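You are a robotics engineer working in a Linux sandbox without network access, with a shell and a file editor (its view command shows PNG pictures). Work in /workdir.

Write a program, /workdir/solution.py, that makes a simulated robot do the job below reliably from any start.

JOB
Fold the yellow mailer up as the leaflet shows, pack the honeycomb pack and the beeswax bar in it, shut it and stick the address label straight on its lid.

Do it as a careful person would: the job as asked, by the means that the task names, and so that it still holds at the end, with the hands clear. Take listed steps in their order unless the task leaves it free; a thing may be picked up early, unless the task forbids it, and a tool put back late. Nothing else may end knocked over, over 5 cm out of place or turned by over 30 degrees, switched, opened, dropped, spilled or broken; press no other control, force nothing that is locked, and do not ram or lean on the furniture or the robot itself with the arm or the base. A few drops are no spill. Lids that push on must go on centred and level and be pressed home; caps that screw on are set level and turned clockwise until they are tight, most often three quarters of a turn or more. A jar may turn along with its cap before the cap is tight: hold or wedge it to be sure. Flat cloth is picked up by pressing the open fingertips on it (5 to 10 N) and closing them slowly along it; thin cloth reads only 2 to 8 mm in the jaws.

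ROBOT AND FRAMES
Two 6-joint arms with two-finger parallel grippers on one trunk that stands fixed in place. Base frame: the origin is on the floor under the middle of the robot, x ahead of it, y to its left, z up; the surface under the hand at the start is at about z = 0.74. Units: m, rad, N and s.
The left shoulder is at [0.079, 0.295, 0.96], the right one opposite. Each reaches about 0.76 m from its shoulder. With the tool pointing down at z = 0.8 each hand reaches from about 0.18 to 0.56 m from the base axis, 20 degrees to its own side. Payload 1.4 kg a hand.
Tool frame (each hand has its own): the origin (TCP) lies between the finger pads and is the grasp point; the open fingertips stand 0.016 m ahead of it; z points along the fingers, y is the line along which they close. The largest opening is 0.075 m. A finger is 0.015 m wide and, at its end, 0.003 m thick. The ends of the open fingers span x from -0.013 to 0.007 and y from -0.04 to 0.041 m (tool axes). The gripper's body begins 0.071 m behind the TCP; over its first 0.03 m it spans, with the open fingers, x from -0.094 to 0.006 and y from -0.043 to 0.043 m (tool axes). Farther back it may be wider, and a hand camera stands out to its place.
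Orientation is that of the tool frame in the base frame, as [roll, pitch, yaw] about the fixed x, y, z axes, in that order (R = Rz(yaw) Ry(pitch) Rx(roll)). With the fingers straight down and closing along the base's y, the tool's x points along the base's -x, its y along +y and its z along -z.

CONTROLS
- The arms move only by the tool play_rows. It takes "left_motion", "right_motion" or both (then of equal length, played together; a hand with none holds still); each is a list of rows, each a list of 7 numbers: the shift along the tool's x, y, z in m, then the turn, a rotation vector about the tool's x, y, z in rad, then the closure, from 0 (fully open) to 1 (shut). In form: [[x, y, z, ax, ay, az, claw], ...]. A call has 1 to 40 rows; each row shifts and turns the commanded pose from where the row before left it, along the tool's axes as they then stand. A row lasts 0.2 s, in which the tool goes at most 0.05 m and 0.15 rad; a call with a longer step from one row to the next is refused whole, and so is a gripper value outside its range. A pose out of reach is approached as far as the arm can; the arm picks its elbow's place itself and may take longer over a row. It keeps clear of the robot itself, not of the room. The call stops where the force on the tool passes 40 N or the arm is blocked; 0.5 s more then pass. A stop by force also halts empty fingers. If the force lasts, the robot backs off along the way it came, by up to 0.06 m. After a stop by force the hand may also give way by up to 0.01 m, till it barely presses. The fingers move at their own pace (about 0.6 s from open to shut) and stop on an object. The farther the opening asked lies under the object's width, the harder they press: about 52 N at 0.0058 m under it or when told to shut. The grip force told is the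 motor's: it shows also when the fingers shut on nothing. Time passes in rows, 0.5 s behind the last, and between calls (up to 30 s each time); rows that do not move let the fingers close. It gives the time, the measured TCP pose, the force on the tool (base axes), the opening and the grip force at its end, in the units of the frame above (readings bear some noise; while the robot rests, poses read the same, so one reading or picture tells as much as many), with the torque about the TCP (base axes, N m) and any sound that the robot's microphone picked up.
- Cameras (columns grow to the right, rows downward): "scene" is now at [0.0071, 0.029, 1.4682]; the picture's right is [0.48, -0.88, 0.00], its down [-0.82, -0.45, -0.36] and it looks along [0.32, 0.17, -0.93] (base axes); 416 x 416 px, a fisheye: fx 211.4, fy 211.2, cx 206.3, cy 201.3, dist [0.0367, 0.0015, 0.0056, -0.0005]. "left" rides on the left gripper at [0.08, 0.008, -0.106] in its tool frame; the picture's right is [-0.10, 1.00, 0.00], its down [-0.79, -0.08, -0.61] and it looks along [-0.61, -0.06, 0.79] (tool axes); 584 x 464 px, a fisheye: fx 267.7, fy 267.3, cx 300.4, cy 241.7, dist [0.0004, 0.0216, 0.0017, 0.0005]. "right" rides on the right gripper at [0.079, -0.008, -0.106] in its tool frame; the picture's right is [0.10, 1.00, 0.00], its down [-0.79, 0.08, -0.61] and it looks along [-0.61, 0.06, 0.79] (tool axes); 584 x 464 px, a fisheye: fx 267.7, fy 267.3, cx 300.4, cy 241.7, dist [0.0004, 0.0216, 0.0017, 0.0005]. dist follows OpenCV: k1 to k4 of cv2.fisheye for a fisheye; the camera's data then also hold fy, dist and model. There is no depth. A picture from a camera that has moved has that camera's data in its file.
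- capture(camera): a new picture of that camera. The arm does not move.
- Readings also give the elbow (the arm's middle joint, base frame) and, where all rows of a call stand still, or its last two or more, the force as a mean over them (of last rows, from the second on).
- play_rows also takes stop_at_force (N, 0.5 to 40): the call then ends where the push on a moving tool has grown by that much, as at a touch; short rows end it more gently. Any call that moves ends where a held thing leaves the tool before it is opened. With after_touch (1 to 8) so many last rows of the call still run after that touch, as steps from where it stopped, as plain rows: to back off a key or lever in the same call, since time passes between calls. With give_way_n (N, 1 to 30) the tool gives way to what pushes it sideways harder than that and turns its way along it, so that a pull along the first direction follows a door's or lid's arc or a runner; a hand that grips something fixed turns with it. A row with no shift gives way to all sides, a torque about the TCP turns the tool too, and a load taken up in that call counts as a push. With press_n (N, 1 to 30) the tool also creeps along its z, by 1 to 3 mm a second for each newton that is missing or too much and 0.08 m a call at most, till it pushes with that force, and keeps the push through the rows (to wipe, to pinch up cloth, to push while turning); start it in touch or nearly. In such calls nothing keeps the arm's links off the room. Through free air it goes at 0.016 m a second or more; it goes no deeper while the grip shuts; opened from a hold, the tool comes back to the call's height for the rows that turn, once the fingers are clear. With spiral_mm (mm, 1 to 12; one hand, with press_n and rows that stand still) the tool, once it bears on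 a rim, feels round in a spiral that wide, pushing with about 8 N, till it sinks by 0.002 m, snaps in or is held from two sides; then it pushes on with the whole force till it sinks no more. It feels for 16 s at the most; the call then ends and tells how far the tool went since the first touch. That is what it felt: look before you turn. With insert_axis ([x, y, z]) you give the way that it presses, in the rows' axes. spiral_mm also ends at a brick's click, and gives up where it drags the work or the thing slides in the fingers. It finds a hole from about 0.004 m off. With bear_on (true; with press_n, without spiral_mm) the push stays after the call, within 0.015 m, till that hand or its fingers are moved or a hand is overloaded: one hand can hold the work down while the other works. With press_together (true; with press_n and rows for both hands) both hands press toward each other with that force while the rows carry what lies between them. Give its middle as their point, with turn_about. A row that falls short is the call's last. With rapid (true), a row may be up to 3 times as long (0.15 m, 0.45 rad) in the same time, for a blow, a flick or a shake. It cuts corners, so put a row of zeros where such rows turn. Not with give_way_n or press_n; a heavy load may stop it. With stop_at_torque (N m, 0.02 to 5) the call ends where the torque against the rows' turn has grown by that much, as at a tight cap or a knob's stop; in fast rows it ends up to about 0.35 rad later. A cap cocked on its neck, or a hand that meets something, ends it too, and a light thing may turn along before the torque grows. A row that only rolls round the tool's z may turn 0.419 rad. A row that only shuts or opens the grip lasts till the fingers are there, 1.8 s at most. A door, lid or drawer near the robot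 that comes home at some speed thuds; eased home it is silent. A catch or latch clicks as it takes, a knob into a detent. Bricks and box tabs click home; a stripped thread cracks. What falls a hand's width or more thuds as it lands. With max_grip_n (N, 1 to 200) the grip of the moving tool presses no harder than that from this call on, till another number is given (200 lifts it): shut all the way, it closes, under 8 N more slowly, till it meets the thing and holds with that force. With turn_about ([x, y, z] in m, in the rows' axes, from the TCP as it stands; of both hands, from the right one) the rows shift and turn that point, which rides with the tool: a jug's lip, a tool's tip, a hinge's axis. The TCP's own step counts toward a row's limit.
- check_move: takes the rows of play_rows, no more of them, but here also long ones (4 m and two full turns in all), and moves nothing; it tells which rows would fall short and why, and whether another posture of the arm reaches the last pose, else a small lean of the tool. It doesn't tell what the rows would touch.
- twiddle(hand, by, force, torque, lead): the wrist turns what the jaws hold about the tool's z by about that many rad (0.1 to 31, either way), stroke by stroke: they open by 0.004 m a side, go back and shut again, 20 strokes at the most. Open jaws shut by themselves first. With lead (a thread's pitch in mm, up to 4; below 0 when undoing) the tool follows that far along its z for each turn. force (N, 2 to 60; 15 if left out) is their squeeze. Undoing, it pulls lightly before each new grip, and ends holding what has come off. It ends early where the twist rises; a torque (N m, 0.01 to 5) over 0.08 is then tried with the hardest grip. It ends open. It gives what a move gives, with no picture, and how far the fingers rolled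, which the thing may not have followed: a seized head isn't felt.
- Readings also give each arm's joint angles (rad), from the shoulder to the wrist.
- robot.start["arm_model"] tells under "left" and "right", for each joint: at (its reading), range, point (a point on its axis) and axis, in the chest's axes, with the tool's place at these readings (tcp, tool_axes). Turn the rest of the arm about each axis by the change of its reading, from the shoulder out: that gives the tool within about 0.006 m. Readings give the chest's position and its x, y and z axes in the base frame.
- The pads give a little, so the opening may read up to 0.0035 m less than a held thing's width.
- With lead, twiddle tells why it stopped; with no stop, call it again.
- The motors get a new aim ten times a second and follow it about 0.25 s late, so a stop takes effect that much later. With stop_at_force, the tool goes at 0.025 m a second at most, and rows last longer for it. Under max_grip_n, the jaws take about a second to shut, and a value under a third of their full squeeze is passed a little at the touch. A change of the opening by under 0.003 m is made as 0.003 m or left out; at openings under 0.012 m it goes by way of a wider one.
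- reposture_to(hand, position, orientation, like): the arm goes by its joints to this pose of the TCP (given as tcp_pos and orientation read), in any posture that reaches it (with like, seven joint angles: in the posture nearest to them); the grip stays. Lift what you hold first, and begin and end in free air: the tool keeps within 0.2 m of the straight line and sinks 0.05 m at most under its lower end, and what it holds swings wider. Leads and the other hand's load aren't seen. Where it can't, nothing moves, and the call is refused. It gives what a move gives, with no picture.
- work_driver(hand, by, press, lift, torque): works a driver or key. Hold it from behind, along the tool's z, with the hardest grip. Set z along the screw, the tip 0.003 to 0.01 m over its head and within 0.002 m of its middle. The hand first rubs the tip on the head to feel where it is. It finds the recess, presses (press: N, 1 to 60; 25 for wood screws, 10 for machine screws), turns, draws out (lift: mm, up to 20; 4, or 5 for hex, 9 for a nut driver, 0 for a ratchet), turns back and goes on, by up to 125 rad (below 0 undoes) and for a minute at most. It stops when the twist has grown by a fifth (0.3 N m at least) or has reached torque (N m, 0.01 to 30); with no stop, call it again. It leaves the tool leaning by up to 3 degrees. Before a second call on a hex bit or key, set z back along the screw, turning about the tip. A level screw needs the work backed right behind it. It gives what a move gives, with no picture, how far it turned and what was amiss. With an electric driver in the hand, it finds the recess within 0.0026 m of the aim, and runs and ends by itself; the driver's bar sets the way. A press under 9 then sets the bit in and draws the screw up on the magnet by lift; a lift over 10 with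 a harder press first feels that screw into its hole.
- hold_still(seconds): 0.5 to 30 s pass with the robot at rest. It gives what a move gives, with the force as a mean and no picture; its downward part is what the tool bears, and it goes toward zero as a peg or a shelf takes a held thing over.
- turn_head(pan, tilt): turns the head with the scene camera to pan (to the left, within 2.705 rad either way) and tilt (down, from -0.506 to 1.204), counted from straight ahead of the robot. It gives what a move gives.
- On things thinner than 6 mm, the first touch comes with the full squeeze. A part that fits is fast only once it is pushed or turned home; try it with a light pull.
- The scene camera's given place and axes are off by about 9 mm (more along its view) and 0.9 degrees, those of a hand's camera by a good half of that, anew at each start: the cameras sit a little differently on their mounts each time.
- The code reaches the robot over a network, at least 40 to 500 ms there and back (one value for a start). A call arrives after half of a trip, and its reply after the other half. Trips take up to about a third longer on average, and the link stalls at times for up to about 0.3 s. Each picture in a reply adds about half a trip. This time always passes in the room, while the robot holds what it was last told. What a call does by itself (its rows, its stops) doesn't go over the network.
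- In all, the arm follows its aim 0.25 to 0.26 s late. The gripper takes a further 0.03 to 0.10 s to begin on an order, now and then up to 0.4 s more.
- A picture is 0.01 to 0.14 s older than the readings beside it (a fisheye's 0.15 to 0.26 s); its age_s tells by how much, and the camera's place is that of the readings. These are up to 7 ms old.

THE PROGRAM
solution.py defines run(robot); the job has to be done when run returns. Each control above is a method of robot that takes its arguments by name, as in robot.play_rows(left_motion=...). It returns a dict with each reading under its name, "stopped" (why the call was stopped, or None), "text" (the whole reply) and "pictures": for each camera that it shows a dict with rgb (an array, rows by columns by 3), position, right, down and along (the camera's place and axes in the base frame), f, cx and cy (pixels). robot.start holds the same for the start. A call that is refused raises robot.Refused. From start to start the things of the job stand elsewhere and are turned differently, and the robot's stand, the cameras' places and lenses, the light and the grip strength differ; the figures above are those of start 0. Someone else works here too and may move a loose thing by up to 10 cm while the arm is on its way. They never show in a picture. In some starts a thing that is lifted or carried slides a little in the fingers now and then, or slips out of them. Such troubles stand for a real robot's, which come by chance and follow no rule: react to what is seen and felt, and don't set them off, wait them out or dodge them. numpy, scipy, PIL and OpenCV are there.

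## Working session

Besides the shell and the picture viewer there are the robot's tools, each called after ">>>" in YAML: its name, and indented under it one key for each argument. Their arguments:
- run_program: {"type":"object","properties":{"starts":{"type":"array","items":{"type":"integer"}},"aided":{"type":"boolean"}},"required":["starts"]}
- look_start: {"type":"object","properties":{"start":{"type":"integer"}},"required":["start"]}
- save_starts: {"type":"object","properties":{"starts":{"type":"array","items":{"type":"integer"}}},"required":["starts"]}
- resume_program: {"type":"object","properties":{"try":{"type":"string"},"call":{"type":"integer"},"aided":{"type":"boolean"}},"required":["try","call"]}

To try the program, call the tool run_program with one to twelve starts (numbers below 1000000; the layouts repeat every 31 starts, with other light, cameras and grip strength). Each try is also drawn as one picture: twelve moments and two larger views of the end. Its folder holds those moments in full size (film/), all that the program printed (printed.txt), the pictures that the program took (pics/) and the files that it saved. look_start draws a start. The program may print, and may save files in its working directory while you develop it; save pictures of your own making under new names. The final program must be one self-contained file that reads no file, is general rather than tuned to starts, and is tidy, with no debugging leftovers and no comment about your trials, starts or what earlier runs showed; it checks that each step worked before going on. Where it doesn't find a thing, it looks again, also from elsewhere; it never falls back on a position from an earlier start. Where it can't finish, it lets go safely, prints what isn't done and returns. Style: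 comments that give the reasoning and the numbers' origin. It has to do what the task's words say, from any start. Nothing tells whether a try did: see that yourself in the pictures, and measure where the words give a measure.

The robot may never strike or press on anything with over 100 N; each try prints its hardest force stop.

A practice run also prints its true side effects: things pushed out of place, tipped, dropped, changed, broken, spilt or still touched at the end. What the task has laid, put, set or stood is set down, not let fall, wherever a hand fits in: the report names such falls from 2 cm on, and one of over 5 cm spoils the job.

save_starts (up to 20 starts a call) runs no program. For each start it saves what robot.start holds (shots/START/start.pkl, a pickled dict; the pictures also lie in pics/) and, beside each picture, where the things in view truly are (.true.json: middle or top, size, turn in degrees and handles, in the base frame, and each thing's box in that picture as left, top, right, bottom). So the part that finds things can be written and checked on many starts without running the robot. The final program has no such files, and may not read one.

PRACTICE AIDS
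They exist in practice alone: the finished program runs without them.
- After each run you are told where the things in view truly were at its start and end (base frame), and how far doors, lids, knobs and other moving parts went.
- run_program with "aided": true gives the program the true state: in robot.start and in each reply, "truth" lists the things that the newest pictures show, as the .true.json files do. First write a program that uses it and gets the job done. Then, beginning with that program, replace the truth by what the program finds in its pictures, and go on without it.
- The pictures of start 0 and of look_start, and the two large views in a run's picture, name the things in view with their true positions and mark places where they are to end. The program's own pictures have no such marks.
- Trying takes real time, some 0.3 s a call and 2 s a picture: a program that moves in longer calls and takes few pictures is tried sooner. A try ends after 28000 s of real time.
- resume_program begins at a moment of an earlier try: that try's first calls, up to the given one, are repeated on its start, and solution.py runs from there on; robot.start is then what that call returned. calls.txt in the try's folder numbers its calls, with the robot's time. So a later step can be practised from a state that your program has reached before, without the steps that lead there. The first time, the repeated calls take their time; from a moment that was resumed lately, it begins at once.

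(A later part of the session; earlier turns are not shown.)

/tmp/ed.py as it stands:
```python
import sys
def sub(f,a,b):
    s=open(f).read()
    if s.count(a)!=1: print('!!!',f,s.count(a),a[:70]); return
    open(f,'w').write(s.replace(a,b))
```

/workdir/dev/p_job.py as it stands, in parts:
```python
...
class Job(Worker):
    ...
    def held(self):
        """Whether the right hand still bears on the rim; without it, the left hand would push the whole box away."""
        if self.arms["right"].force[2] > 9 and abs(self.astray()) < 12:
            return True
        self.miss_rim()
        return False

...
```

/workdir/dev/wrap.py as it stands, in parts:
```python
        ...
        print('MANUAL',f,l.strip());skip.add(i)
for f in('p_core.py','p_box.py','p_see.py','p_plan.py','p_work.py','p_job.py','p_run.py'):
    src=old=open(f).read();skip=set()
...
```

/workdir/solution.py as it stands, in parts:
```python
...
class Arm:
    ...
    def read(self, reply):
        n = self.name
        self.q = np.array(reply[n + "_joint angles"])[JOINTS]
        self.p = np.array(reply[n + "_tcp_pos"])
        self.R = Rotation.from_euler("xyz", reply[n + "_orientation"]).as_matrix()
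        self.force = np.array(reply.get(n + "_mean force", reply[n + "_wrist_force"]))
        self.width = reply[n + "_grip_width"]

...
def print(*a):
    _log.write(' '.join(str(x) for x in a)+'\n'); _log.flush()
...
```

>>> run_program:
  starts: [1002,1009,1015,1021,1026,3139]
  aided: true

```text
start 1002: the program ran to its end; ended at 213 s after 114 calls; force stops 0; side effects: hp label is still touched; picture: runs/090_start1002/film.png
truly, at the start (base frame, m): yellow mailer middle [0.377, 0.179, 0.741], turned -81.0 degrees; honeycomb pack middle [0.388, 0.483, 0.753], turned -52.0 degrees; yellow mailer inside top [0.381, 0.18, 0.743], turned -81.0 degrees; beeswax bar middle [0.497, 0.451, 0.75], turned 52.0 degrees; address label middle [0.386, -0.244, 0.815], turned -74.0 degrees; yellow mailer left wall top middle [0.352, 0.337, 0.741], turned to 0.0 degrees (shut 90.0, open 0.0); yellow mailer left outer wall middle [0.357, 0.305, 0.741], turned to -0.0 degrees (shut 90.0, open 0.0); yellow mailer left inner wall middle [0.347, 0.368, 0.741], turned to 0.0 degrees (shut 90.0, open 0.0); yellow mailer right front ear middle [0.311, 0.045, 0.741], turned to -0.0 degrees (shut 90.0, open 0.0); yellow mailer left front ear middle [0.272, 0.284, 0.741], turned to -0.0 degrees (shut 90.0, open 0.0); yellow mailer left back ear middle [0.443, 0.312, 0.741], turned to 0.0 degrees (shut 90.0, open 0.0); yellow mailer right wall top middle [0.403, 0.021, 0.741], turned to 0.0 degrees (shut 90.0, open 0.0); yellow mailer right outer wall middle [0.398, 0.053, 0.741], turned to -0.0 degrees (shut 90.0, open 0.0); yellow mailer right inner wall middle [0.408, -0.01, 0.741], turned to 0.0 degrees (shut 90.0, open 0.0); yellow mailer front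 wall middle [0.291, 0.165, 0.741], turned to 0.0 degrees (shut 90.0, open 0.0); yellow mailer back wall middle [0.464, 0.193, 0.741], turned to -0.0 degrees (shut 90.0, open 0.0)
truly, at the end (base frame, m): yellow mailer middle [0.391, 0.074, 0.742], turned -88.0 degrees; honeycomb pack middle [0.388, 0.483, 0.753], turned -52.0 degrees; yellow mailer inside top [0.395, 0.074, 0.743], turned -88.0 degrees; beeswax bar middle [0.497, 0.451, 0.75], turned 52.0 degrees; address label middle [0.405, 0.068, 0.85], turned -47.0 degrees; yellow mailer left outer wall middle [0.387, 0.201, 0.742], turned to 0.0 degrees (shut 90.0, open 0.0); yellow mailer left wall top middle [0.386, 0.234, 0.742], turned to 0.0 degrees (shut 90.0, open 0.0); yellow mailer front wall middle [0.303, 0.071, 0.742], turned to 0.1 degrees (shut 90.0, open 0.0); yellow mailer left front ear middle [0.3, 0.192, 0.742], turned to 0.0 degrees (shut 90.0, open 0.0); yellow mailer right outer wall middle [0.395, -0.054, 0.742], turned to 0.0 degrees (shut 90.0, open 0.0); yellow mailer left back ear middle [0.474, 0.197, 0.742], turned to 0.1 degrees (shut 90.0, open 0.0); yellow mailer left inner wall middle [0.385, 0.265, 0.742], turned to 0.0 degrees (shut 90.0, open 0.0); yellow mailer back wall middle [0.479, 0.076, 0.742], turned to -0.0 degrees (shut 90.0, open 0.0); yellow mailer right front ear middle [0.308, -0.05, 0.742], turned to 0.0 degrees (shut 90.0, open 0.0); yellow mailer right wall top middle [0.396, -0.086, 0.742], turned to -0.2 degrees (shut 90.0, open 0.0); yellow mailer right back ear middle [0.481, -0.045, 0.742], turned to 0.2 degrees (shut 90.0, open 0.0)
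truly, parts that move: yellow mailer left wall top turns from 90 (shut) to 0 (open) degrees: 0 at the start, 0 to 0 on the way, 0 at the end; yellow mailer left outer wall turns from 90 (shut) to 0 (open) degrees: -0 at the start, -0 to -0 on the way, 0 at the end; yellow mailer left inner wall turns from 90 (shut) to 0 (open) degrees: 0 at the start, 0 to 0 on the way, 0 at the end; yellow mailer right front ear turns from 90 (shut) to 0 (open) degrees: -0 at the start, -0 to -0 on the way, 0 at the end; yellow mailer left front ear turns from 90 (shut) to 0 (open) degrees: -0 at the start, -0 to -0 on the way, 0 at the end; yellow mailer left back ear turns from 90 (shut) to 0 (open) degrees: 0 at the start, 0 to 0.1 on the way, 0.1 at the end; yellow mailer right wall top turns from 90 (shut) to 0 (open) degrees: 0 at the start, -0.2 to 0.2 on the way, -0.2 at the end; yellow mailer right outer wall turns from 90 (shut) to 0 (open) degrees: -0 at the start, -0 to -0 on the way, 0 at the end

start 1009: the program ran to its end; ended at 376 s after 158 calls; force stops 0; side effects: hp label is still touched; picture: runs/090_start1009/film.png
truly, at the start (base frame, m): yellow mailer middle [0.388, -0.061, 0.741], turned -41.0 degrees; honeycomb pack middle [0.314, 0.279, 0.753], turned -92.0 degrees; yellow mailer inside top [0.391, -0.058, 0.743], turned -41.0 degrees; beeswax bar middle [0.346, 0.413, 0.75], turned 11.0 degrees; address label middle [0.496, -0.328, 0.815], turned -62.0 degrees; yellow mailer left lid wing middle [0.423, 0.142, 0.741], turned to 0.0 degrees (shut 90.0, open 0.0); yellow mailer left back ear middle [0.355, 0.084, 0.741], turned to 0.0 degrees (shut 90.0, open 0.0); yellow mailer left front ear middle [0.24, -0.047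, 0.741], turned to -0.0 degrees (shut 90.0, open 0.0); yellow mailer front wall middle [0.331, -0.127, 0.741], turned to 0.0 degrees (shut 90.0, open 0.0); yellow mailer left inner wall middle [0.244, 0.065, 0.741], turned to 0.0 degrees (shut 90.0, open 0.0); yellow mailer left wall top middle [0.268, 0.044, 0.741], turned to 0.0 degrees (shut 90.0, open 0.0); yellow mailer left outer wall middle [0.293, 0.023, 0.741], turned to -0.0 degrees (shut 90.0, open 0.0); yellow mailer lid middle [0.503, 0.07, 0.741], turned to -0.0 degrees (shut 90.0, open 0.0); yellow mailer back wall middle [0.447, 0.005, 0.741], turned to -0.0 degrees (shut 90.0, open 0.0); yellow mailer tuck flap middle [0.558, 0.132, 0.741], turned to -0.0 degrees (shut 90.0, open 0.0); yellow mailer right front ear middle [0.422, -0.206, 0.741], turned to -0.0 degrees (shut 90.0, open 0.0)
truly, at the end (base frame, m): yellow mailer middle [0.422, 0.002, 0.741], turned -86.0 degrees; honeycomb pack middle [0.441, 0.345, 0.753], turned -173.0 degrees; yellow mailer inside top [0.426, 0.002, 0.743], turned -86.0 degrees; beeswax bar middle [0.346, 0.413, 0.75], turned 11.0 degrees; address label middle [0.414, 0.066, 0.849], turned -47.0 degrees; yellow mailer left wall top middle [0.412, 0.162, 0.742], turned to -0.1 degrees (shut 90.0, open 0.0); yellow mailer left inner wall middle [0.41, 0.193, 0.742], turned to 0.1 degrees (shut 90.0, open 0.0); yellow mailer left outer wall middle [0.414, 0.129, 0.742], turned to 0.0 degrees (shut 90.0, open 0.0); yellow mailer front wall middle [0.335, -0.003, 0.742], turned to 0.2 degrees (shut 90.0, open 0.0); yellow mailer left front ear middle [0.328, 0.117, 0.742], turned to 0.1 degrees (shut 90.0, open 0.0); yellow mailer back wall middle [0.51, 0.008, 0.742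], turned to 0.0 degrees (shut 90.0, open 0.0); yellow mailer left back ear middle [0.501, 0.129, 0.742], turned to 0.1 degrees (shut 90.0, open 0.0); yellow mailer right outer wall middle [0.431, -0.125, 0.742], turned to 0.0 degrees (shut 90.0, open 0.0); yellow mailer right front ear middle [0.344, -0.124, 0.742], turned to 0.1 degrees (shut 90.0, open 0.0); yellow mailer right back ear middle [0.517, -0.113, 0.742], turned to 0.1 degrees (shut 90.0, open 0.0); yellow mailer right wall top middle [0.433, -0.157, 0.742], turned to 0.0 degrees (shut 90.0, open 0.0)
truly, parts that move: yellow mailer left lid wing turns from 90 (shut) to 0 (open) degrees: 0 at the start, 0 to 0.1 on the way, 0.1 at the end; yellow mailer left back ear turns from 90 (shut) to 0 (open) degrees: 0 at the start, 0 to 0.2 on the way, 0.1 at the end; yellow mailer left front ear turns from 90 (shut) to 0 (open) degrees: -0 at the start, -0 to 0.1 on the way, 0.1 at the end; yellow mailer front wall turns from 90 (shut) to 0 (open) degrees: 0 at the start, 0 to 0.2 on the way, 0.2 at the end; yellow mailer left inner wall turns from 90 (shut) to 0 (open) degrees: 0 at the start, 0 to 0.3 on the way, 0.1 at the end; yellow mailer left wall top turns from 90 (shut) to 0 (open) degrees: 0 at the start, -0.2 to 0.5 on the way, -0.1 at the end; yellow mailer left outer wall turns from 90 (shut) to 0 (open) degrees: -0 at the start, -0 to -0 on the way, 0 at the end; yellow mailer lid turns from 90 (shut) to 0 (open) degrees: -0 at the start, -0 to -0 on the way, -0 at the end

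start 1015: the program ran to its end; ended at 228 s after 114 calls; force stops 0; side effects: hp label is still touched; picture: runs/090_start1015/film.png
truly, at the start (base frame, m): yellow mailer middle [0.359, -0.011, 0.741], turned -89.0 degrees; honeycomb pack middle [0.346, 0.441, 0.753], turned -119.0 degrees; yellow mailer inside top [0.363, -0.011, 0.743], turned -89.0 degrees; beeswax bar middle [0.333, 0.31, 0.75], turned 158.0 degrees; address label middle [0.385, -0.328, 0.815], turned -125.0 degrees; yellow mailer left inner wall middle [0.357, 0.18, 0.741], turned to 0.0 degrees (shut 90.0, open 0.0); yellow mailer left wall top middle [0.358, 0.148, 0.741], turned to 0.0 degrees (shut 90.0, open 0.0); yellow mailer left outer wall middle [0.358, 0.116, 0.741], turned to -0.0 degrees (shut 90.0, open 0.0); label feeder middle [0.421, -0.353, 0.777], turned -125.0 degrees; yellow mailer left front ear middle [0.271, 0.109, 0.741], turned to -0.0 degrees (shut 90.0, open 0.0); yellow mailer left back ear middle [0.445, 0.111, 0.741], turned to 0.0 degrees (shut 90.0, open 0.0); yellow mailer left lid wing middle [0.534, 0.099, 0.741], turned to 0.0 degrees (shut 90.0, open 0.0); yellow mailer front wall middle [0.271, -0.012, 0.741], turned to 0.0 degrees (shut 90.0, open 0.0); yellow mailer right inner wall middle [0.361, -0.203, 0.741], turned to 0.0 degrees (shut 90.0, open 0.0); yellow mailer back wall middle [0.447, -0.01, 0.741], turned to -0.0 degrees (shut 90.0, open 0.0); yellow mailer right wall top middle [0.361, -0.171, 0.741], turned to 0.0 degrees (shut 90.0, open 0.0)
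truly, at the end (base frame, m): yellow mailer middle [0.401, -0.02, 0.742], turned -89.0 degrees; honeycomb pack middle [0.346, 0.441, 0.753], turned -119.0 degrees; yellow mailer inside top [0.405, -0.02, 0.743], turned -89.0 degrees; beeswax bar middle [0.333, 0.31, 0.75], turned 158.0 degrees; address label middle [0.412, 0.066, 0.85], turned -49.0 degrees; yellow mailer left inner wall middle [0.398, 0.172, 0.742], turned to 0.0 degrees (shut 90.0, open 0.0); yellow mailer left wall top middle [0.399, 0.14, 0.742], turned to 0.0 degrees (shut 90.0, open 0.0); yellow mailer left outer wall middle [0.399, 0.108, 0.742], turned to 0.0 degrees (shut 90.0, open 0.0); yellow mailer left front ear middle [0.313, 0.1, 0.742], turned to 0.1 degrees (shut 90.0, open 0.0); yellow mailer front wall middle [0.313, -0.021, 0.742], turned to 0.0 degrees (shut 90.0, open 0.0); yellow mailer left back ear middle [0.486, 0.103, 0.742], turned to 0.0 degrees (shut 90.0, open 0.0); yellow mailer back wall middle [0.489, -0.018, 0.742], turned to 0.0 degrees (shut 90.0, open 0.0); yellow mailer right outer wall middle [0.403, -0.147, 0.742], turned to -0.0 degrees (shut 90.0, open 0.0); yellow mailer left lid wing middle [0.575, 0.091, 0.742], turned to 0.1 degrees (shut 90.0, open 0.0); yellow mailer lid middle [0.575, -0.017, 0.742], turned to -0.0 degrees (shut 90.0, open 0.0); yellow mailer right front ear middle [0.316, -0.142, 0.742], turned to 0.0 degrees (shut 90.0, open 0.0)
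truly, parts that move: yellow mailer left inner wall turns from 90 (shut) to 0 (open) degrees: 0 at the start, 0 to 0 on the way, 0 at the end; yellow mailer left wall top turns from 90 (shut) to 0 (open) degrees: 0 at the start, 0 to 0 on the way, 0 at the end; yellow mailer left outer wall turns from 90 (shut) to 0 (open) degrees: -0 at the start, -0 to -0 on the way, 0 at the end; yellow mailer left front ear turns from 90 (shut) to 0 (open) degrees: -0 at the start, -0 to 0.1 on the way, 0.1 at the end; yellow mailer left back ear turns from 90 (shut) to 0 (open) degrees: 0 at the start, 0 to 0 on the way, 0 at the end; yellow mailer left lid wing turns from 90 (shut) to 0 (open) degrees: 0 at the start, 0 to 0.1 on the way, 0.1 at the end; yellow mailer front wall turns from 90 (shut) to 0 (open) degrees: 0 at the start, 0 to 0 on the way, 0 at the end; yellow mailer right inner wall turns from 90 (shut) to 0 (open) degrees: 0 at the start, 0 to 0 on the way, -0 at the end

start 1021: the program ran to its end; ended at 222 s after 122 calls; force stops 0; side effects: hp label is still touched; picture: runs/090_start1021/film.png
truly, at the start (base frame, m): yellow mailer middle [0.415, -0.013, 0.741], turned -30.0 degrees; honeycomb pack middle [0.41, 0.282, 0.753], turned 74.0 degrees; yellow mailer inside top [0.417, -0.009, 0.743], turned -30.0 degrees; beeswax bar middle [0.528, 0.354, 0.75], turned 74.0 degrees; address label middle [0.535, -0.334, 0.815], turned -63.0 degrees; yellow mailer front wall middle [0.371, -0.089, 0.741], turned to 0.0 degrees (shut 90.0, open 0.0); yellow mailer left front ear middle [0.267, -0.027, 0.741], turned to -0.0 degrees (shut 90.0, open 0.0); yellow mailer left outer wall middle [0.305, 0.051, 0.741], turned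 to -0.0 degrees (shut 90.0, open 0.0); yellow mailer right front ear middle [0.477, -0.148, 0.741], turned to -0.0 degrees (shut 90.0, open 0.0); yellow mailer left wall top middle [0.276, 0.067, 0.741], turned to 0.0 degrees (shut 90.0, open 0.0); yellow mailer left inner wall middle [0.249, 0.083, 0.741], turned to 0.0 degrees (shut 90.0, open 0.0); yellow mailer right outer wall middle [0.526, -0.076, 0.741], turned to -0.0 degrees (shut 90.0, open 0.0); yellow mailer back wall middle [0.459, 0.064, 0.741], turned to -0.0 degrees (shut 90.0, open 0.0); yellow mailer left back ear middle [0.353, 0.123, 0.741], turned to 0.0 degrees (shut 90.0, open 0.0); yellow mailer right wall top middle [0.554, -0.092, 0.741], turned to 0.0 degrees (shut 90.0, open 0.0); yellow mailer right back ear middle [0.563, 0.002, 0.741], turned to 0.0 degrees (shut 90.0, open 0.0)
truly, at the end (base frame, m): yellow mailer middle [0.386, -0.012, 0.742], turned -89.0 degrees; honeycomb pack middle [0.415, 0.33, 0.753], turned -175.0 degrees; yellow mailer inside top [0.39, -0.012, 0.743], turned -89.0 degrees; beeswax bar middle [0.528, 0.354, 0.75], turned 74.0 degrees; address label middle [0.418, 0.064, 0.851], turned -47.0 degrees; yellow mailer left inner wall middle [0.384, 0.179, 0.742], turned to 0.0 degrees (shut 90.0, open 0.0); yellow mailer left wall top middle [0.384, 0.147, 0.742], turned to 0.1 degrees (shut 90.0, open 0.0); yellow mailer left outer wall middle [0.384, 0.115, 0.741], turned to -0.0 degrees (shut 90.0, open 0.0); yellow mailer back wall middle [0.474, -0.011, 0.741], turned to 0.0 degrees (shut 90.0, open 0.0); yellow mailer left back ear middle [0.471, 0.11, 0.742], turned to 0.1 degrees (shut 90.0, open 0.0); yellow mailer front wall middle [0.298, -0.013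, 0.742], turned to 0.0 degrees (shut 90.0, open 0.0); yellow mailer left front ear middle [0.298, 0.108, 0.742], turned to 0.1 degrees (shut 90.0, open 0.0); yellow mailer lid middle [0.56, -0.01, 0.742], turned to 0.0 degrees (shut 90.0, open 0.0); yellow mailer left lid wing middle [0.56, 0.098, 0.742], turned to 0.1 degrees (shut 90.0, open 0.0); yellow mailer right outer wall middle [0.387, -0.14, 0.742], turned to 0.0 degrees (shut 90.0, open 0.0); yellow mailer right back ear middle [0.474, -0.132, 0.742], turned to 0.2 degrees (shut 90.0, open 0.0)
truly, parts that move: yellow mailer front wall turns from 90 (shut) to 0 (open) degrees: 0 at the start, 0 to 0 on the way, 0 at the end; yellow mailer left front ear turns from 90 (shut) to 0 (open) degrees: -0 at the start, -0 to 0.1 on the way, 0.1 at the end; yellow mailer left outer wall turns from 90 (shut) to 0 (open) degrees: -0 at the start, -0 to -0 on the way, -0 at the end; yellow mailer right front ear turns from 90 (shut) to 0 (open) degrees: -0 at the start, -0 to 0.1 on the way, 0.1 at the end; yellow mailer left wall top turns from 90 (shut) to 0 (open) degrees: 0 at the start, 0 to 0.1 on the way, 0.1 at the end; yellow mailer left inner wall turns from 90 (shut) to 0 (open) degrees: 0 at the start, 0 to 0 on the way, 0 at the end; yellow mailer right outer wall turns from 90 (shut) to 0 (open) degrees: -0 at the start, -0 to -0 on the way, 0 at the end; yellow mailer back wall turns from 90 (shut) to 0 (open) degrees: -0 at the start, -0 to -0 on the way, 0 at the end

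start 1026: the program ran to its end; ended at 325 s after 140 calls; force stops 0; side effects: hp label is still touched; picture: runs/090_start1026/film.png
truly, at the start (base frame, m): yellow mailer middle [0.496, 0.037, 0.741], turned -47.0 degrees; honeycomb pack middle [0.453, 0.489, 0.753], turned 28.0 degrees; yellow mailer inside top [0.498, 0.04, 0.743], turned -47.0 degrees; beeswax bar middle [0.498, 0.331, 0.75], turned -99.0 degrees; address label middle [0.438, -0.233, 0.815], turned -81.0 degrees; yellow mailer front wall middle [0.431, -0.022, 0.741], turned to 0.0 degrees (shut 90.0, open 0.0); yellow mailer left front ear middle [0.35, 0.067, 0.741], turned to -0.0 degrees (shut 90.0, open 0.0); yellow mailer left inner wall middle [0.365, 0.178, 0.741], turned to 0.0 degrees (shut 90.0, open 0.0); yellow mailer left wall top middle [0.387, 0.155, 0.741], turned to 0.0 degrees (shut 90.0, open 0.0); label feeder middle [0.48, -0.226, 0.777], turned -81.0 degrees; yellow mailer right front ear middle [0.514, -0.11, 0.741], turned to -0.0 degrees (shut 90.0, open 0.0); yellow mailer left outer wall middle [0.409, 0.131, 0.741], turned to -0.0 degrees (shut 90.0, open 0.0); yellow mailer left back ear middle [0.477, 0.185, 0.741], turned to 0.0 degrees (shut 90.0, open 0.0); yellow mailer right outer wall middle [0.582, -0.056, 0.741], turned to -0.0 degrees (shut 90.0, open 0.0); yellow mailer left lid wing middle [0.551, 0.236, 0.741], turned to 0.0 degrees (shut 90.0, open 0.0); yellow mailer right wall top middle [0.604, -0.08, 0.741], turned to 0.0 degrees (shut 90.0, open 0.0)
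truly, at the end (base frame, m): yellow mailer middle [0.417, 0.068, 0.741], turned -91.0 degrees; honeycomb pack middle [0.453, 0.489, 0.753], turned 28.0 degrees; yellow mailer inside top [0.421, 0.068, 0.743], turned -91.0 degrees; beeswax bar middle [0.379, 0.582, 0.75], turned 41.0 degrees; address label middle [0.409, 0.057, 0.854], turned -48.0 degrees; yellow mailer left outer wall middle [0.418, 0.195, 0.742], turned to 0.0 degrees (shut 90.0, open 0.0); yellow mailer front wall middle [0.329, 0.069, 0.742], turned to 0.0 degrees (shut 90.0, open 0.0); yellow mailer left front ear middle [0.332, 0.19, 0.742], turned to 0.2 degrees (shut 90.0, open 0.0); yellow mailer left wall top middle [0.419, 0.228, 0.742], turned to -0.2 degrees (shut 90.0, open 0.0); yellow mailer right outer wall middle [0.415, -0.06, 0.741], turned to -0.0 degrees (shut 90.0, open 0.0); yellow mailer right front ear middle [0.328, -0.052, 0.742], turned to 0.1 degrees (shut 90.0, open 0.0); yellow mailer left inner wall middle [0.419, 0.259, 0.742], turned to 0.2 degrees (shut 90.0, open 0.0); yellow mailer back wall middle [0.505, 0.067, 0.741], turned to 0.0 degrees (shut 90.0, open 0.0); yellow mailer left back ear middle [0.505, 0.188, 0.742], turned to 0.2 degrees (shut 90.0, open 0.0); yellow mailer right wall top middle [0.415, -0.092, 0.742], turned to 0.3 degrees (shut 90.0, open 0.0); yellow mailer right back ear middle [0.502, -0.054, 0.742], turned to 0.1 degrees (shut 90.0, open 0.0)
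truly, parts that move: yellow mailer front wall turns from 90 (shut) to 0 (open) degrees: 0 at the start, 0 to 0 on the way, 0 at the end; yellow mailer left front ear turns from 90 (shut) to 0 (open) degrees: -0 at the start, -0 to 0.2 on the way, 0.2 at the end; yellow mailer left inner wall turns from 90 (shut) to 0 (open) degrees: 0 at the start, 0 to 0.2 on the way, 0.2 at the end; yellow mailer left wall top turns from 90 (shut) to 0 (open) degrees: 0 at the start, -0.2 to 0 on the way, -0.2 at the end; yellow mailer right front ear turns from 90 (shut) to 0 (open) degrees: -0 at the start, -0 to 0.1 on the way, 0.1 at the end; yellow mailer left outer wall turns from 90 (shut) to 0 (open) degrees: -0 at the start, -0 to -0 on the way, 0 at the end; yellow mailer left back ear turns from 90 (shut) to 0 (open) degrees: 0 at the start, 0 to 0.2 on the way, 0.2 at the end; yellow mailer right outer wall turns from 90 (shut) to 0 (open) degrees: -0 at the start, -0 to -0 on the way, -0 at the end

start 3139: the program ran to its end; ended at 362 s after 172 calls; force stops 0; side effects: hp label is still touched; picture: runs/090_start3139/film.png
truly, at the start (base frame, m): yellow mailer middle [0.393, 0.112, 0.741], turned 117.0 degrees; honeycomb pack middle [0.553, 0.401, 0.753], turned 6.0 degrees; yellow mailer inside top [0.39, 0.111, 0.743], turned 117.0 degrees; beeswax bar middle [0.4, 0.381, 0.75], turned -61.0 degrees; address label middle [0.326, -0.194, 0.815], turned -73.0 degrees; yellow mailer left lid wing middle [0.285, -0.063, 0.741], turned to 0.0 degrees (shut 90.0, open 0.0); yellow mailer lid middle [0.238, 0.034, 0.741], turned to -0.0 degrees (shut 90.0, open 0.0); yellow mailer left back ear middle [0.37, -0.035, 0.741],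 turned to 0.0 degrees (shut 90.0, open 0.0); yellow mailer tuck flap middle [0.164, -0.003, 0.741], turned to -0.0 degrees (shut 90.0, open 0.0); yellow mailer back wall middle [0.315, 0.073, 0.741], turned to -0.0 degrees (shut 90.0, open 0.0); label feeder middle [0.367, -0.182, 0.777], turned -73.0 degrees; yellow mailer right lid wing middle [0.188, 0.13, 0.741], turned to 0.0 degrees (shut 90.0, open 0.0); yellow mailer left outer wall middle [0.451, -0.002, 0.741], turned to -0.0 degrees (shut 90.0, open 0.0); yellow mailer left wall top middle [0.465, -0.03, 0.741], turned to 0.0 degrees (shut 90.0, open 0.0); yellow mailer right back ear middle [0.262, 0.181, 0.741], turned to 0.0 degrees (shut 90.0, open 0.0); yellow mailer left inner wall middle [0.48, -0.059, 0.741], turned to 0.0 degrees (shut 90.0, open 0.0)
truly, at the end (base frame, m): yellow mailer middle [0.389, 0.122, 0.741], turned -89.0 degrees; honeycomb pack middle [0.431, 0.485, 0.753], turned 27.0 degrees; yellow mailer inside top [0.393, 0.122, 0.743], turned -89.0 degrees; beeswax bar middle [0.351, 0.569, 0.75], turned 42.0 degrees; address label middle [0.412, 0.063, 0.852], turned -48.0 degrees; yellow mailer right outer wall middle [0.391, -0.005, 0.742], turned to 0.0 degrees (shut 90.0, open 0.0); yellow mailer right wall top middle [0.391, -0.038, 0.742], turned to 0.2 degrees (shut 90.0, open 0.0); yellow mailer left outer wall middle [0.386, 0.25, 0.742], turned to 0.0 degrees (shut 90.0, open 0.0); yellow mailer right front ear middle [0.304, 0.0, 0.742], turned to 0.1 degrees (shut 90.0, open 0.0); yellow mailer right back ear middle [0.477, 0.002, 0.742], turned to 0.2 degrees (shut 90.0, open 0.0); yellow mailer front wall middle [0.301, 0.121, 0.742], turned to 0.2 degrees (shut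 90.0, open 0.0); yellow mailer back wall middle [0.477, 0.123, 0.742], turned to 0.0 degrees (shut 90.0, open 0.0); yellow mailer right inner wall middle [0.392, -0.07, 0.742], turned to 0.1 degrees (shut 90.0, open 0.0); yellow mailer left front ear middle [0.3, 0.242, 0.742], turned to 0.6 degrees (shut 90.0, open 0.0); yellow mailer left wall top middle [0.386, 0.282, 0.742], turned to -0.2 degrees (shut 90.0, open 0.0); yellow mailer left back ear middle [0.473, 0.244, 0.742], turned to 0.4 degrees (shut 90.0, open 0.0)
truly, parts that move: yellow mailer left lid wing turns from 90 (shut) to 0 (open) degrees: 0 at the start, 0 to 0.4 on the way, 0.4 at the end; yellow mailer lid turns from 90 (shut) to 0 (open) degrees: -0 at the start, -0 to -0 on the way, -0 at the end; yellow mailer left back ear turns from 90 (shut) to 0 (open) degrees: 0 at the start, 0 to 0.4 on the way, 0.4 at the end; yellow mailer tuck flap turns from 90 (shut) to 0 (open) degrees: -0 at the start, -0 to 0.3 on the way, 0.3 at the end; yellow mailer back wall turns from 90 (shut) to 0 (open) degrees: -0 at the start, -0 to -0 on the way, 0 at the end; yellow mailer right lid wing turns from 90 (shut) to 0 (open) degrees: 0 at the start, 0 to 0.4 on the way, 0.4 at the end; yellow mailer left outer wall turns from 90 (shut) to 0 (open) degrees: -0 at the start, -0 to 0.1 on the way, 0 at the end; yellow mailer left wall top turns from 90 (shut) to 0 (open) degrees: 0 at the start, -0.2 to 0 on the way, -0.2 at the end
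```

```bash
cd /workdir; for d in runs/090_*; do echo == $d; sed -n '/^== label/,$p' $d/log.txt | grep -E "peel|held|Trying|IN HAND|FAILED|label \(|tight|stopped" | cut -c1-130; done
```

```text
== runs/090_start1002
  spot scene label (385,-249,104) score0.88 found1.00 err(-3.1,2.3,-0.8)
peel -1 45
  spot right label (387,-251,284) score0.94 found0.99 err(-1.3,0.4,-0.5)
52 peeled r:[324.9 -43.1 165.1] lag[-0.1  2.3 -0.4] F[-1.7 -1.2 -2.2] w0.0 g46
  held [12.2 67.6  0.2 -2.6] found0.07 [421.5  53.  851.4] ([0.3885, -0.2511, 0.815], -75.1, 0)
  held [ 0.6 66.   0.1  4.2] found0.01 [411.3  59.4 850.1] ([0.3885, -0.2511, 0.815], -75.1, 0)
Trying again: the label is not seen in the hand
  spot scene label (386,-249,104) score0.88 found1.00 err(-2.9,2.3,-0.8)
  spot scene label (385,-249,104) score0.88 found1.00 err(-3.0,2.3,-0.8)
peel -1 45
  spot right label (387,-251,284) score0.93 found0.99 err(-1.6,0.2,-0.5)
63 peeled r:[325.  -43.9 164. ] lag[-0.1  1.8 -1.5] F[-0.6  0.6 -2.4] w0.3 g25
  held [ 0.9 65.3 -0.1  3.8] found0.61 [412.8  60.6 850.4] ([0.4138, 0.0605, 0.85], -48.1, 44)
IN HAND [ 0.  65.3  0.   3.8]
FAILED Unfinished('test over')
== runs/090_start1009
  spot scene label (488,-331,118) score0.87 found1.00 err(-0.2,0.5,0.9)
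peel -1 45
  spot right label (489,-333,297) score0.95 found1.00 err(0.5,-1.9,0.2)
95 peeled r:[350.1  24.5 162.7] lag[ 1.7 -0.1 -2.8] F[-0.3  0.2 -1.8] w0.3 g59
  held [-2.9 68.4 -0.2  4.6] found0.73 [410.7  66.3 848.7] ([0.4126, 0.0639, 0.849], -47.9, 45)
IN HAND [ 0.  68.4  0.   4.6]
FAILED Unfinished('test over')
== runs/090_start1015
  spot scene label (379,-330,54) score0.89 found1.00 err(-0.7,1.5,0.0)
peel 1 45
  spot right label (380,-334,235) score0.92 found0.98 err(0.8,-1.9,0.8)
52 peeled r:[292.1 -45.  164.6] lag[ 0.2 -0.3 -0.9] F[ 0.3 -0.1 -1.6] w0.0 g39
  held [ 10.9  56.7  -3.  -15.6] found0.01 [418.1  49.1 862.7] ([0.3796, -0.332, 0.815], -125.6, 0)
  held [ 0. 66.  0.  4.] found0.00 [412.9  60.2 851.5] ([0.3796, -0.332, 0.815], -125.6, 0)
Trying again: the label is not seen in the hand
  spot scene label (379,-330,54) score0.88 found1.00 err(-0.6,1.5,-0.0)
  spot scene label (379,-330,54) score0.88 found1.00 err(-0.7,1.5,-0.1)
peel 1 45
  spot right label (380,-334,235) score0.90 found1.00 err(0.7,-2.0,0.7)
63 peeled r:[292.4 -45.1 164.2] lag[ 0.4 -0.2 -1.3] F[-0.1 -0.4 -1.6] w0.3 g50
  held [-3.9 65.  -1.3  4.6] found0.65 [409.2  62.5 851.4] ([0.4109, 0.0617, 0.85], -49.6, 45)
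IN HAND [ 0.  65.   0.   4.6]
FAILED Unfinished('test over')
== runs/090_start1021
  spot scene label (524,-329,117) score0.87 found1.00 err(-0.1,5.8,0.8)
peel -1 45
  spot right label (526,-336,297) score0.95 found0.99 err(1.9,-0.8,0.7)
70 peeled r:[340.1 119.8 164.1] lag[ 1.   1.7 -1.4] F[ 0.7  0.5 -1.4] w0.4 g9
  held [-2.  67.9 -0.3  4.4] found0.72 [413.1  66.  850.6] ([0.412, 0.0645, 0.851], -47.7, 45)
IN HAND [ 0.  67.9  0.   4.4]
FAILED Unfinished('test over')
== runs/090_start1026
  spot scene label (440,-228,100) score0.87 found1.00 err(-1.3,-0.6,0.1)
peel 1 45
  spot right label (440,-228,280) score0.92 found0.97 err(-1.0,-0.4,0.5)
71 peeled r:[306.7  -4.  165.3] lag[ 0.   1.1 -0.2] F[-0.5 -0.4 -3. ]
  held [ 14.8  69.3  -1.6 -17.3] found0.17 [429.7  57.4 858.7] ([0.4408, -0.2278, 0.815], -80.6, 0)
  held [ 0.4 44.8 -0.2  5.3] found0.02 [401.9  52.9 866.8] ([0.4408, -0.2278, 0.815], -80.6, 0)
Trying again: the label is not seen in the hand
  spot scene label (440,-228,100) score0.89 found1.00 err(-1.3,-0.6,0.2)
  spot scene label (439,-228,100) score0.89 found1.00 err(-1.4,-0.6,0.2)
peel 1 45
  spot right label (440,-229,280) score0.93 found0.97 err(-0.6,-1.1,0.3)
82 peeled r:[307.   -4.7 164.6] lag[-0.3 -0.  -0.9] F[ 0.3 -0.7 -1.8] w0.3 g54
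  held [ 3.  63.3 -0.3  3.8] found0.71 [411.6  59.9 852.9] ([0.4097, 0.062, 0.854], -47.6, 45)
IN HAND [ 0.  63.3  0.   3.8]
FAILED Unfinished('test over')
== runs/090_start3139
  spot scene label (330,-191,106) score0.89 found1.00 err(-1.2,2.6,-0.3)
peel -1 55
  spot right label (329,-194,287) score0.95 found1.00 err(-2.7,-0.7,-0.0)
95 peeled r:[ 323.  -100.2  164.7] lag[-0.7 -0.1 -0.8] F[-1.4  0.1 -2.1] w0.0 g43
  held [ 1.9 74.  -0.3  1.8] found0.03 [420.3  67.1 849.5] ([0.3316, -0.1936, 0.815], -73.4, 0)
  held [ 0. 66.  0.  4.] found0.00 [414.   64.2 854.2] ([0.3316, -0.1936, 0.815], -73.4, 0)
Trying again: the label is not seen in the hand
  spot scene label (330,-191,106) score0.90 found1.00 err(-1.2,2.6,-0.4)
  spot scene label (330,-191,106) score0.90 found1.00 err(-1.2,2.6,-0.4)
peel -1 55
  spot right label (329,-194,287) score0.94 found1.00 err(-2.7,-0.1,-0.0)
106 peeled r:[ 321.4 -100.1  166.1] lag[-1.8 -0.1  0.6] F[-0.6 -1.8 -1.4] w0.3 g56
  held [ 4.  68.2 -0.2  4.3] found0.59 [418.3  63.4 852.3] ([0.4194, 0.0628, 0.852], -48.4, 45)
IN HAND [ 0.  68.2  0.   4.3]
FAILED Unfinished('test over')
```

```bash
cd /workdir/dev; python3 wrap.py w; python3 final.py; mkdir -p old/91; cp p_*.py old/91/; cp ../solution.py old/91/solution_final.py; diff old/81/solution_final.py ../solution.py; grep -n -E "PICS|# dev|self\.show" ../solution.py
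```

```text
unused {'run': 2306, 'numpy': 13, '_': 2314}
undefined set()
self.* unset set()
2318 lines; over {110: 142, 120: 0, 130: 0, 140: 0, 150: 0}
1193a1194,1199
>     def on_feeder(self, view):
>         """The label's place on the feeder, or None. It lies 5 cm from the feeder's middle; white elsewhere is not
>         it."""
>         seen = self.spot(view, "label", 0.4)
>         return seen if seen and near(seen, self.things["feeder"], 0.08, 360) else None
> 
1197c1203
<             thing = self.boxed(view, name) or self.spot(view, name, 0.4)
---
>             thing = self.on_feeder(view) if name == "label" else self.boxed(view, name) or self.spot(view, name, 0.4)
2206a2213,2237
>     def in_hand(self, lookout, held, propped):
>         """Check by the left hand's camera how the right hand holds the label, given how it is thought to."""
> 
>         def sheet(x):
>             tip, R = self.arms["right"].pose()
>             normal = R[:, 1] * np.sign(R[2, 1])
>             corners = block((-25, 25), (x[1] - 80 + propped, x[1]), (0, 0.2)) @ (rz(x[2]) @ rx(-x[3])).T
>             return [tip + (corners + [x[0], 0, propped / 2]) @ [cross(R[:, 2], normal), R[:, 2], normal] / 1000]
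> 
>         # a pale background hides the label's outline; seen from higher up, it has the lid and the table behind it
>         for lift in (0, 0.06):
>             self.travel("left", lookout.but(UP * lift), rest=1)
>             self.confirm()
>             view = self.eyes.view("left")
>             # a large turn is believed only if it explains the outline clearly better than a small one
>             small, large = [view.fit(lambda x: sheet(held + x), [4, 5, turn, 3], "white", (25, 15, 8, 4, 2))
>                             for turn in (2, 8)]
>             change, _, found = large if large[2] > small[2] + 0.1 else small
>             # the fingers hide up to half of the outline
>             if found > 0.4:
>                 # The label was taken straight and by its middle, and the hands are known to each other only within
>                 # 6 mm and 3 degrees. So only what goes beyond that counts as a slide in the fingers.
>                 return held + change - np.clip(change, [-6, 0, -3, 0], [6, 0, 3, 0])
>         raise Upset("the label is not seen in the hand")
> 
2210a2242,2244
>         # If the label's end has bent across the jaws, it props them open by so many mm, and the rest lies along the
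>         # upper finger. A harder squeeze would crumple it, whereas it springs flat when it is let go.
>         propped = arm.width * 1000
2212c2246
<         held = np.array([0, 66, 0, 4.0])
---
>         held = np.array([0, 66 - propped, 0, 4])
2213a2248,2249
>         # the upper fingertip ends 10 mm over the lid, or as much higher as keeps the lower one 4 mm clear
>         low = lambda: np.clip(4 + propped * np.cos(np.radians(tilt)), 10, steep())
2219,2225c2255,2256
<             return aim.but(place.p(-held[0], 0, 0) - place.p(0, 0, 0), R=rot(normal * -np.radians(held[2])) @ aim.R)
< 
<         def sheet(x):
<             tip, R = arm.pose()
<             normal = R[:, 1] * np.sign(R[2, 1])
<             corners = block((-25, 25), (x[1] - 80, x[1]), (0, 0.2)) @ (rz(x[2]) @ rx(-x[3])).T + [x[0], 0, 0]
<             return [tip + corners @ [cross(R[:, 2], normal), R[:, 2], normal] / 1000]
---
>             return aim.but(place.p(-held[0], 0, 0) - place.p(0, 0, 0) - normal * propped / 2000,
>                            R=rot(normal * -np.radians(held[2])) @ aim.R)
2229,2233c2260
<         turns = [self.box.R @ tool(rz(yaw) @ Y, rz(yaw) @ -X, 0, pitch)
<                  for pitch in (30, 40, 50) for yaw in (0, -15, -30)]
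<         dab = self.room("left", beside=[grip(8).but(claw=claw(14))], but=PANELS).best(
<             (Aim(place.p(0, 24, 0), R, 1, TIP + [0.006, 0, 0]) for R in turns),
<             lambda aim: [aim, aim.but(-aim.R[:, 2] * 0.05)])
---
>         room = self.room("left", beside=[grip(low() - 2).but(claw=claw(propped + 14))], but=PANELS)
2235,2245c2262,2267
<         self.travel("left", dab.but(-dab.R[:, 2] * 0.11 + self.box.R @ Y * 0.02, claw=0), rest=1)
<         self.confirm()
<         view = self.eyes.view("left")
<         # a large turn is believed only if it explains the outline clearly better than a small one
<         small, large = [view.fit(lambda x: sheet(held + x), [4, 5, turn, 3], "white", (25, 15, 8, 4, 2))
<                         for turn in (2, 8)]
<         change, _, found = large if large[2] > small[2] + 0.1 else small
<         held += change
<         # The label was taken straight and by its middle, and the hands are known to each other only within 6 mm
<         # and 3 degrees. So only what goes beyond that counts as a slide in the fingers.
<         held[[0, 2]] -= np.clip(held[[0, 2]], [-6, -3], [6, 3])
---
>         # the pin is 16 mm from the far end; as far as the right hand comes nearer to that, the left one leans away
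>         turns = [self.box.R @ tool(rz(yaw) @ Y, rz(yaw) @ -X, -min(propped, 25), pitch)
>                  for pitch in (30, 40, 50) for yaw in (0, -15, -30)]
>         dab = room.best((Aim(place.p(0, 24, 0), R, 1, TIP + [0.006, 0, 0]) for R in turns),
>                         lambda aim: [aim, aim.but(-aim.R[:, 2] * 0.05)])
>         held = self.in_hand(dab.but(-dab.R[:, 2] * 0.11 + self.box.R @ Y * 0.02, claw=0), held, propped)
2247,2249c2269
<         if found < 0.3:
<             raise Upset("the label is not in the hand")
<         self.rig.go("right", grip(steep(), 15), grip(steep()), grip(25), grip(10), step=0.004, rest=1)
---
>         self.rig.go("right", grip(steep(), 15), *map(grip, np.linspace(steep(), low(), 3)), step=0.004, rest=1)
2252c2272
<         free = arm.aim.but(arm.aim.R[:, 1] * np.sign(arm.aim.R[2, 1]) * 0.006, claw=claw(12))
---
>         free = arm.aim.but(arm.aim.R[:, 1] * np.sign(arm.aim.R[2, 1]) * 0.006, claw=claw(propped + 12))
2254c2274,2275
<         self.rig.go("right", free.but(self.box.R @ -Y * 0.04), step=0.004)
---
>         # the fingers draw back till they are 26 mm clear of the label's near end
>         self.rig.go("right", free.but(self.box.R @ -Y * (80 - held[1] + 26) / 1000), step=0.004)
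2264c2285
<         way = None
---
>         arm, way = self.arms["right"], None
2267c2288
<                 if not len(self.arms["right"].load):
---
>                 if not len(arm.load):
2272c2293,2295
<                 self.look()
---
>                 # a label is too thin to be felt, but the hand is empty if it still lies on the feeder
>                 if self.on_feeder(self.look()):
>                     arm.load = Arm.load
```

```bash
cd /workdir/dev; python3 - <<'E'
exec(open('/tmp/ed.py').read())
sub('p_work.py','''        """The label's place on the feeder, or None. It lies 5 cm from the feeder's middle; white elsewhere is not
        it."""
''','''        """The label's place on the feeder, or None. Only white within 8 cm of the feeder's middle lies over its top."""
''')
sub('p_job.py','''"""Check by the left hand's camera how the right hand holds the label, given how it is thought to."""''','''"""How the right hand holds the label, as the left hand's camera sees it. The fit starts from held."""''')
sub('p_job.py','''        # the pin is 16 mm from the far end; as far as the right hand comes nearer to that, the left one leans away
''','''        # the pin is 16 mm from the far end; propped jaws come nearer to it, so the left hand then leans away from them
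''')
E
python3 wrap.py w; python3 final.py; cp p_*.py old/91/; cp ../solution.py old/91/solution_final.py; grep -n -A2 "def on_feeder" ../solution.py; python3 -m py_compile ../solution.py; rm -rf ../__pycache__; python3 -c "print([s%31 for s in range(4001,4013)])"
```

```text
unused {'run': 2305, 'numpy': 13, '_': 2313}
undefined set()
self.* unset set()
2317 lines; over {110: 142, 120: 0, 130: 0, 140: 0, 150: 0}
1194:    def on_feeder(self, view):
1195-        """The label's place on the feeder, or None. Only white within 8 cm of the feeder's middle lies over its top."""
1196-        seen = self.spot(view, "label", 0.4)
[2, 3, 4, 5, 6, 7, 8, 9, 10, 11, 12, 13]
```

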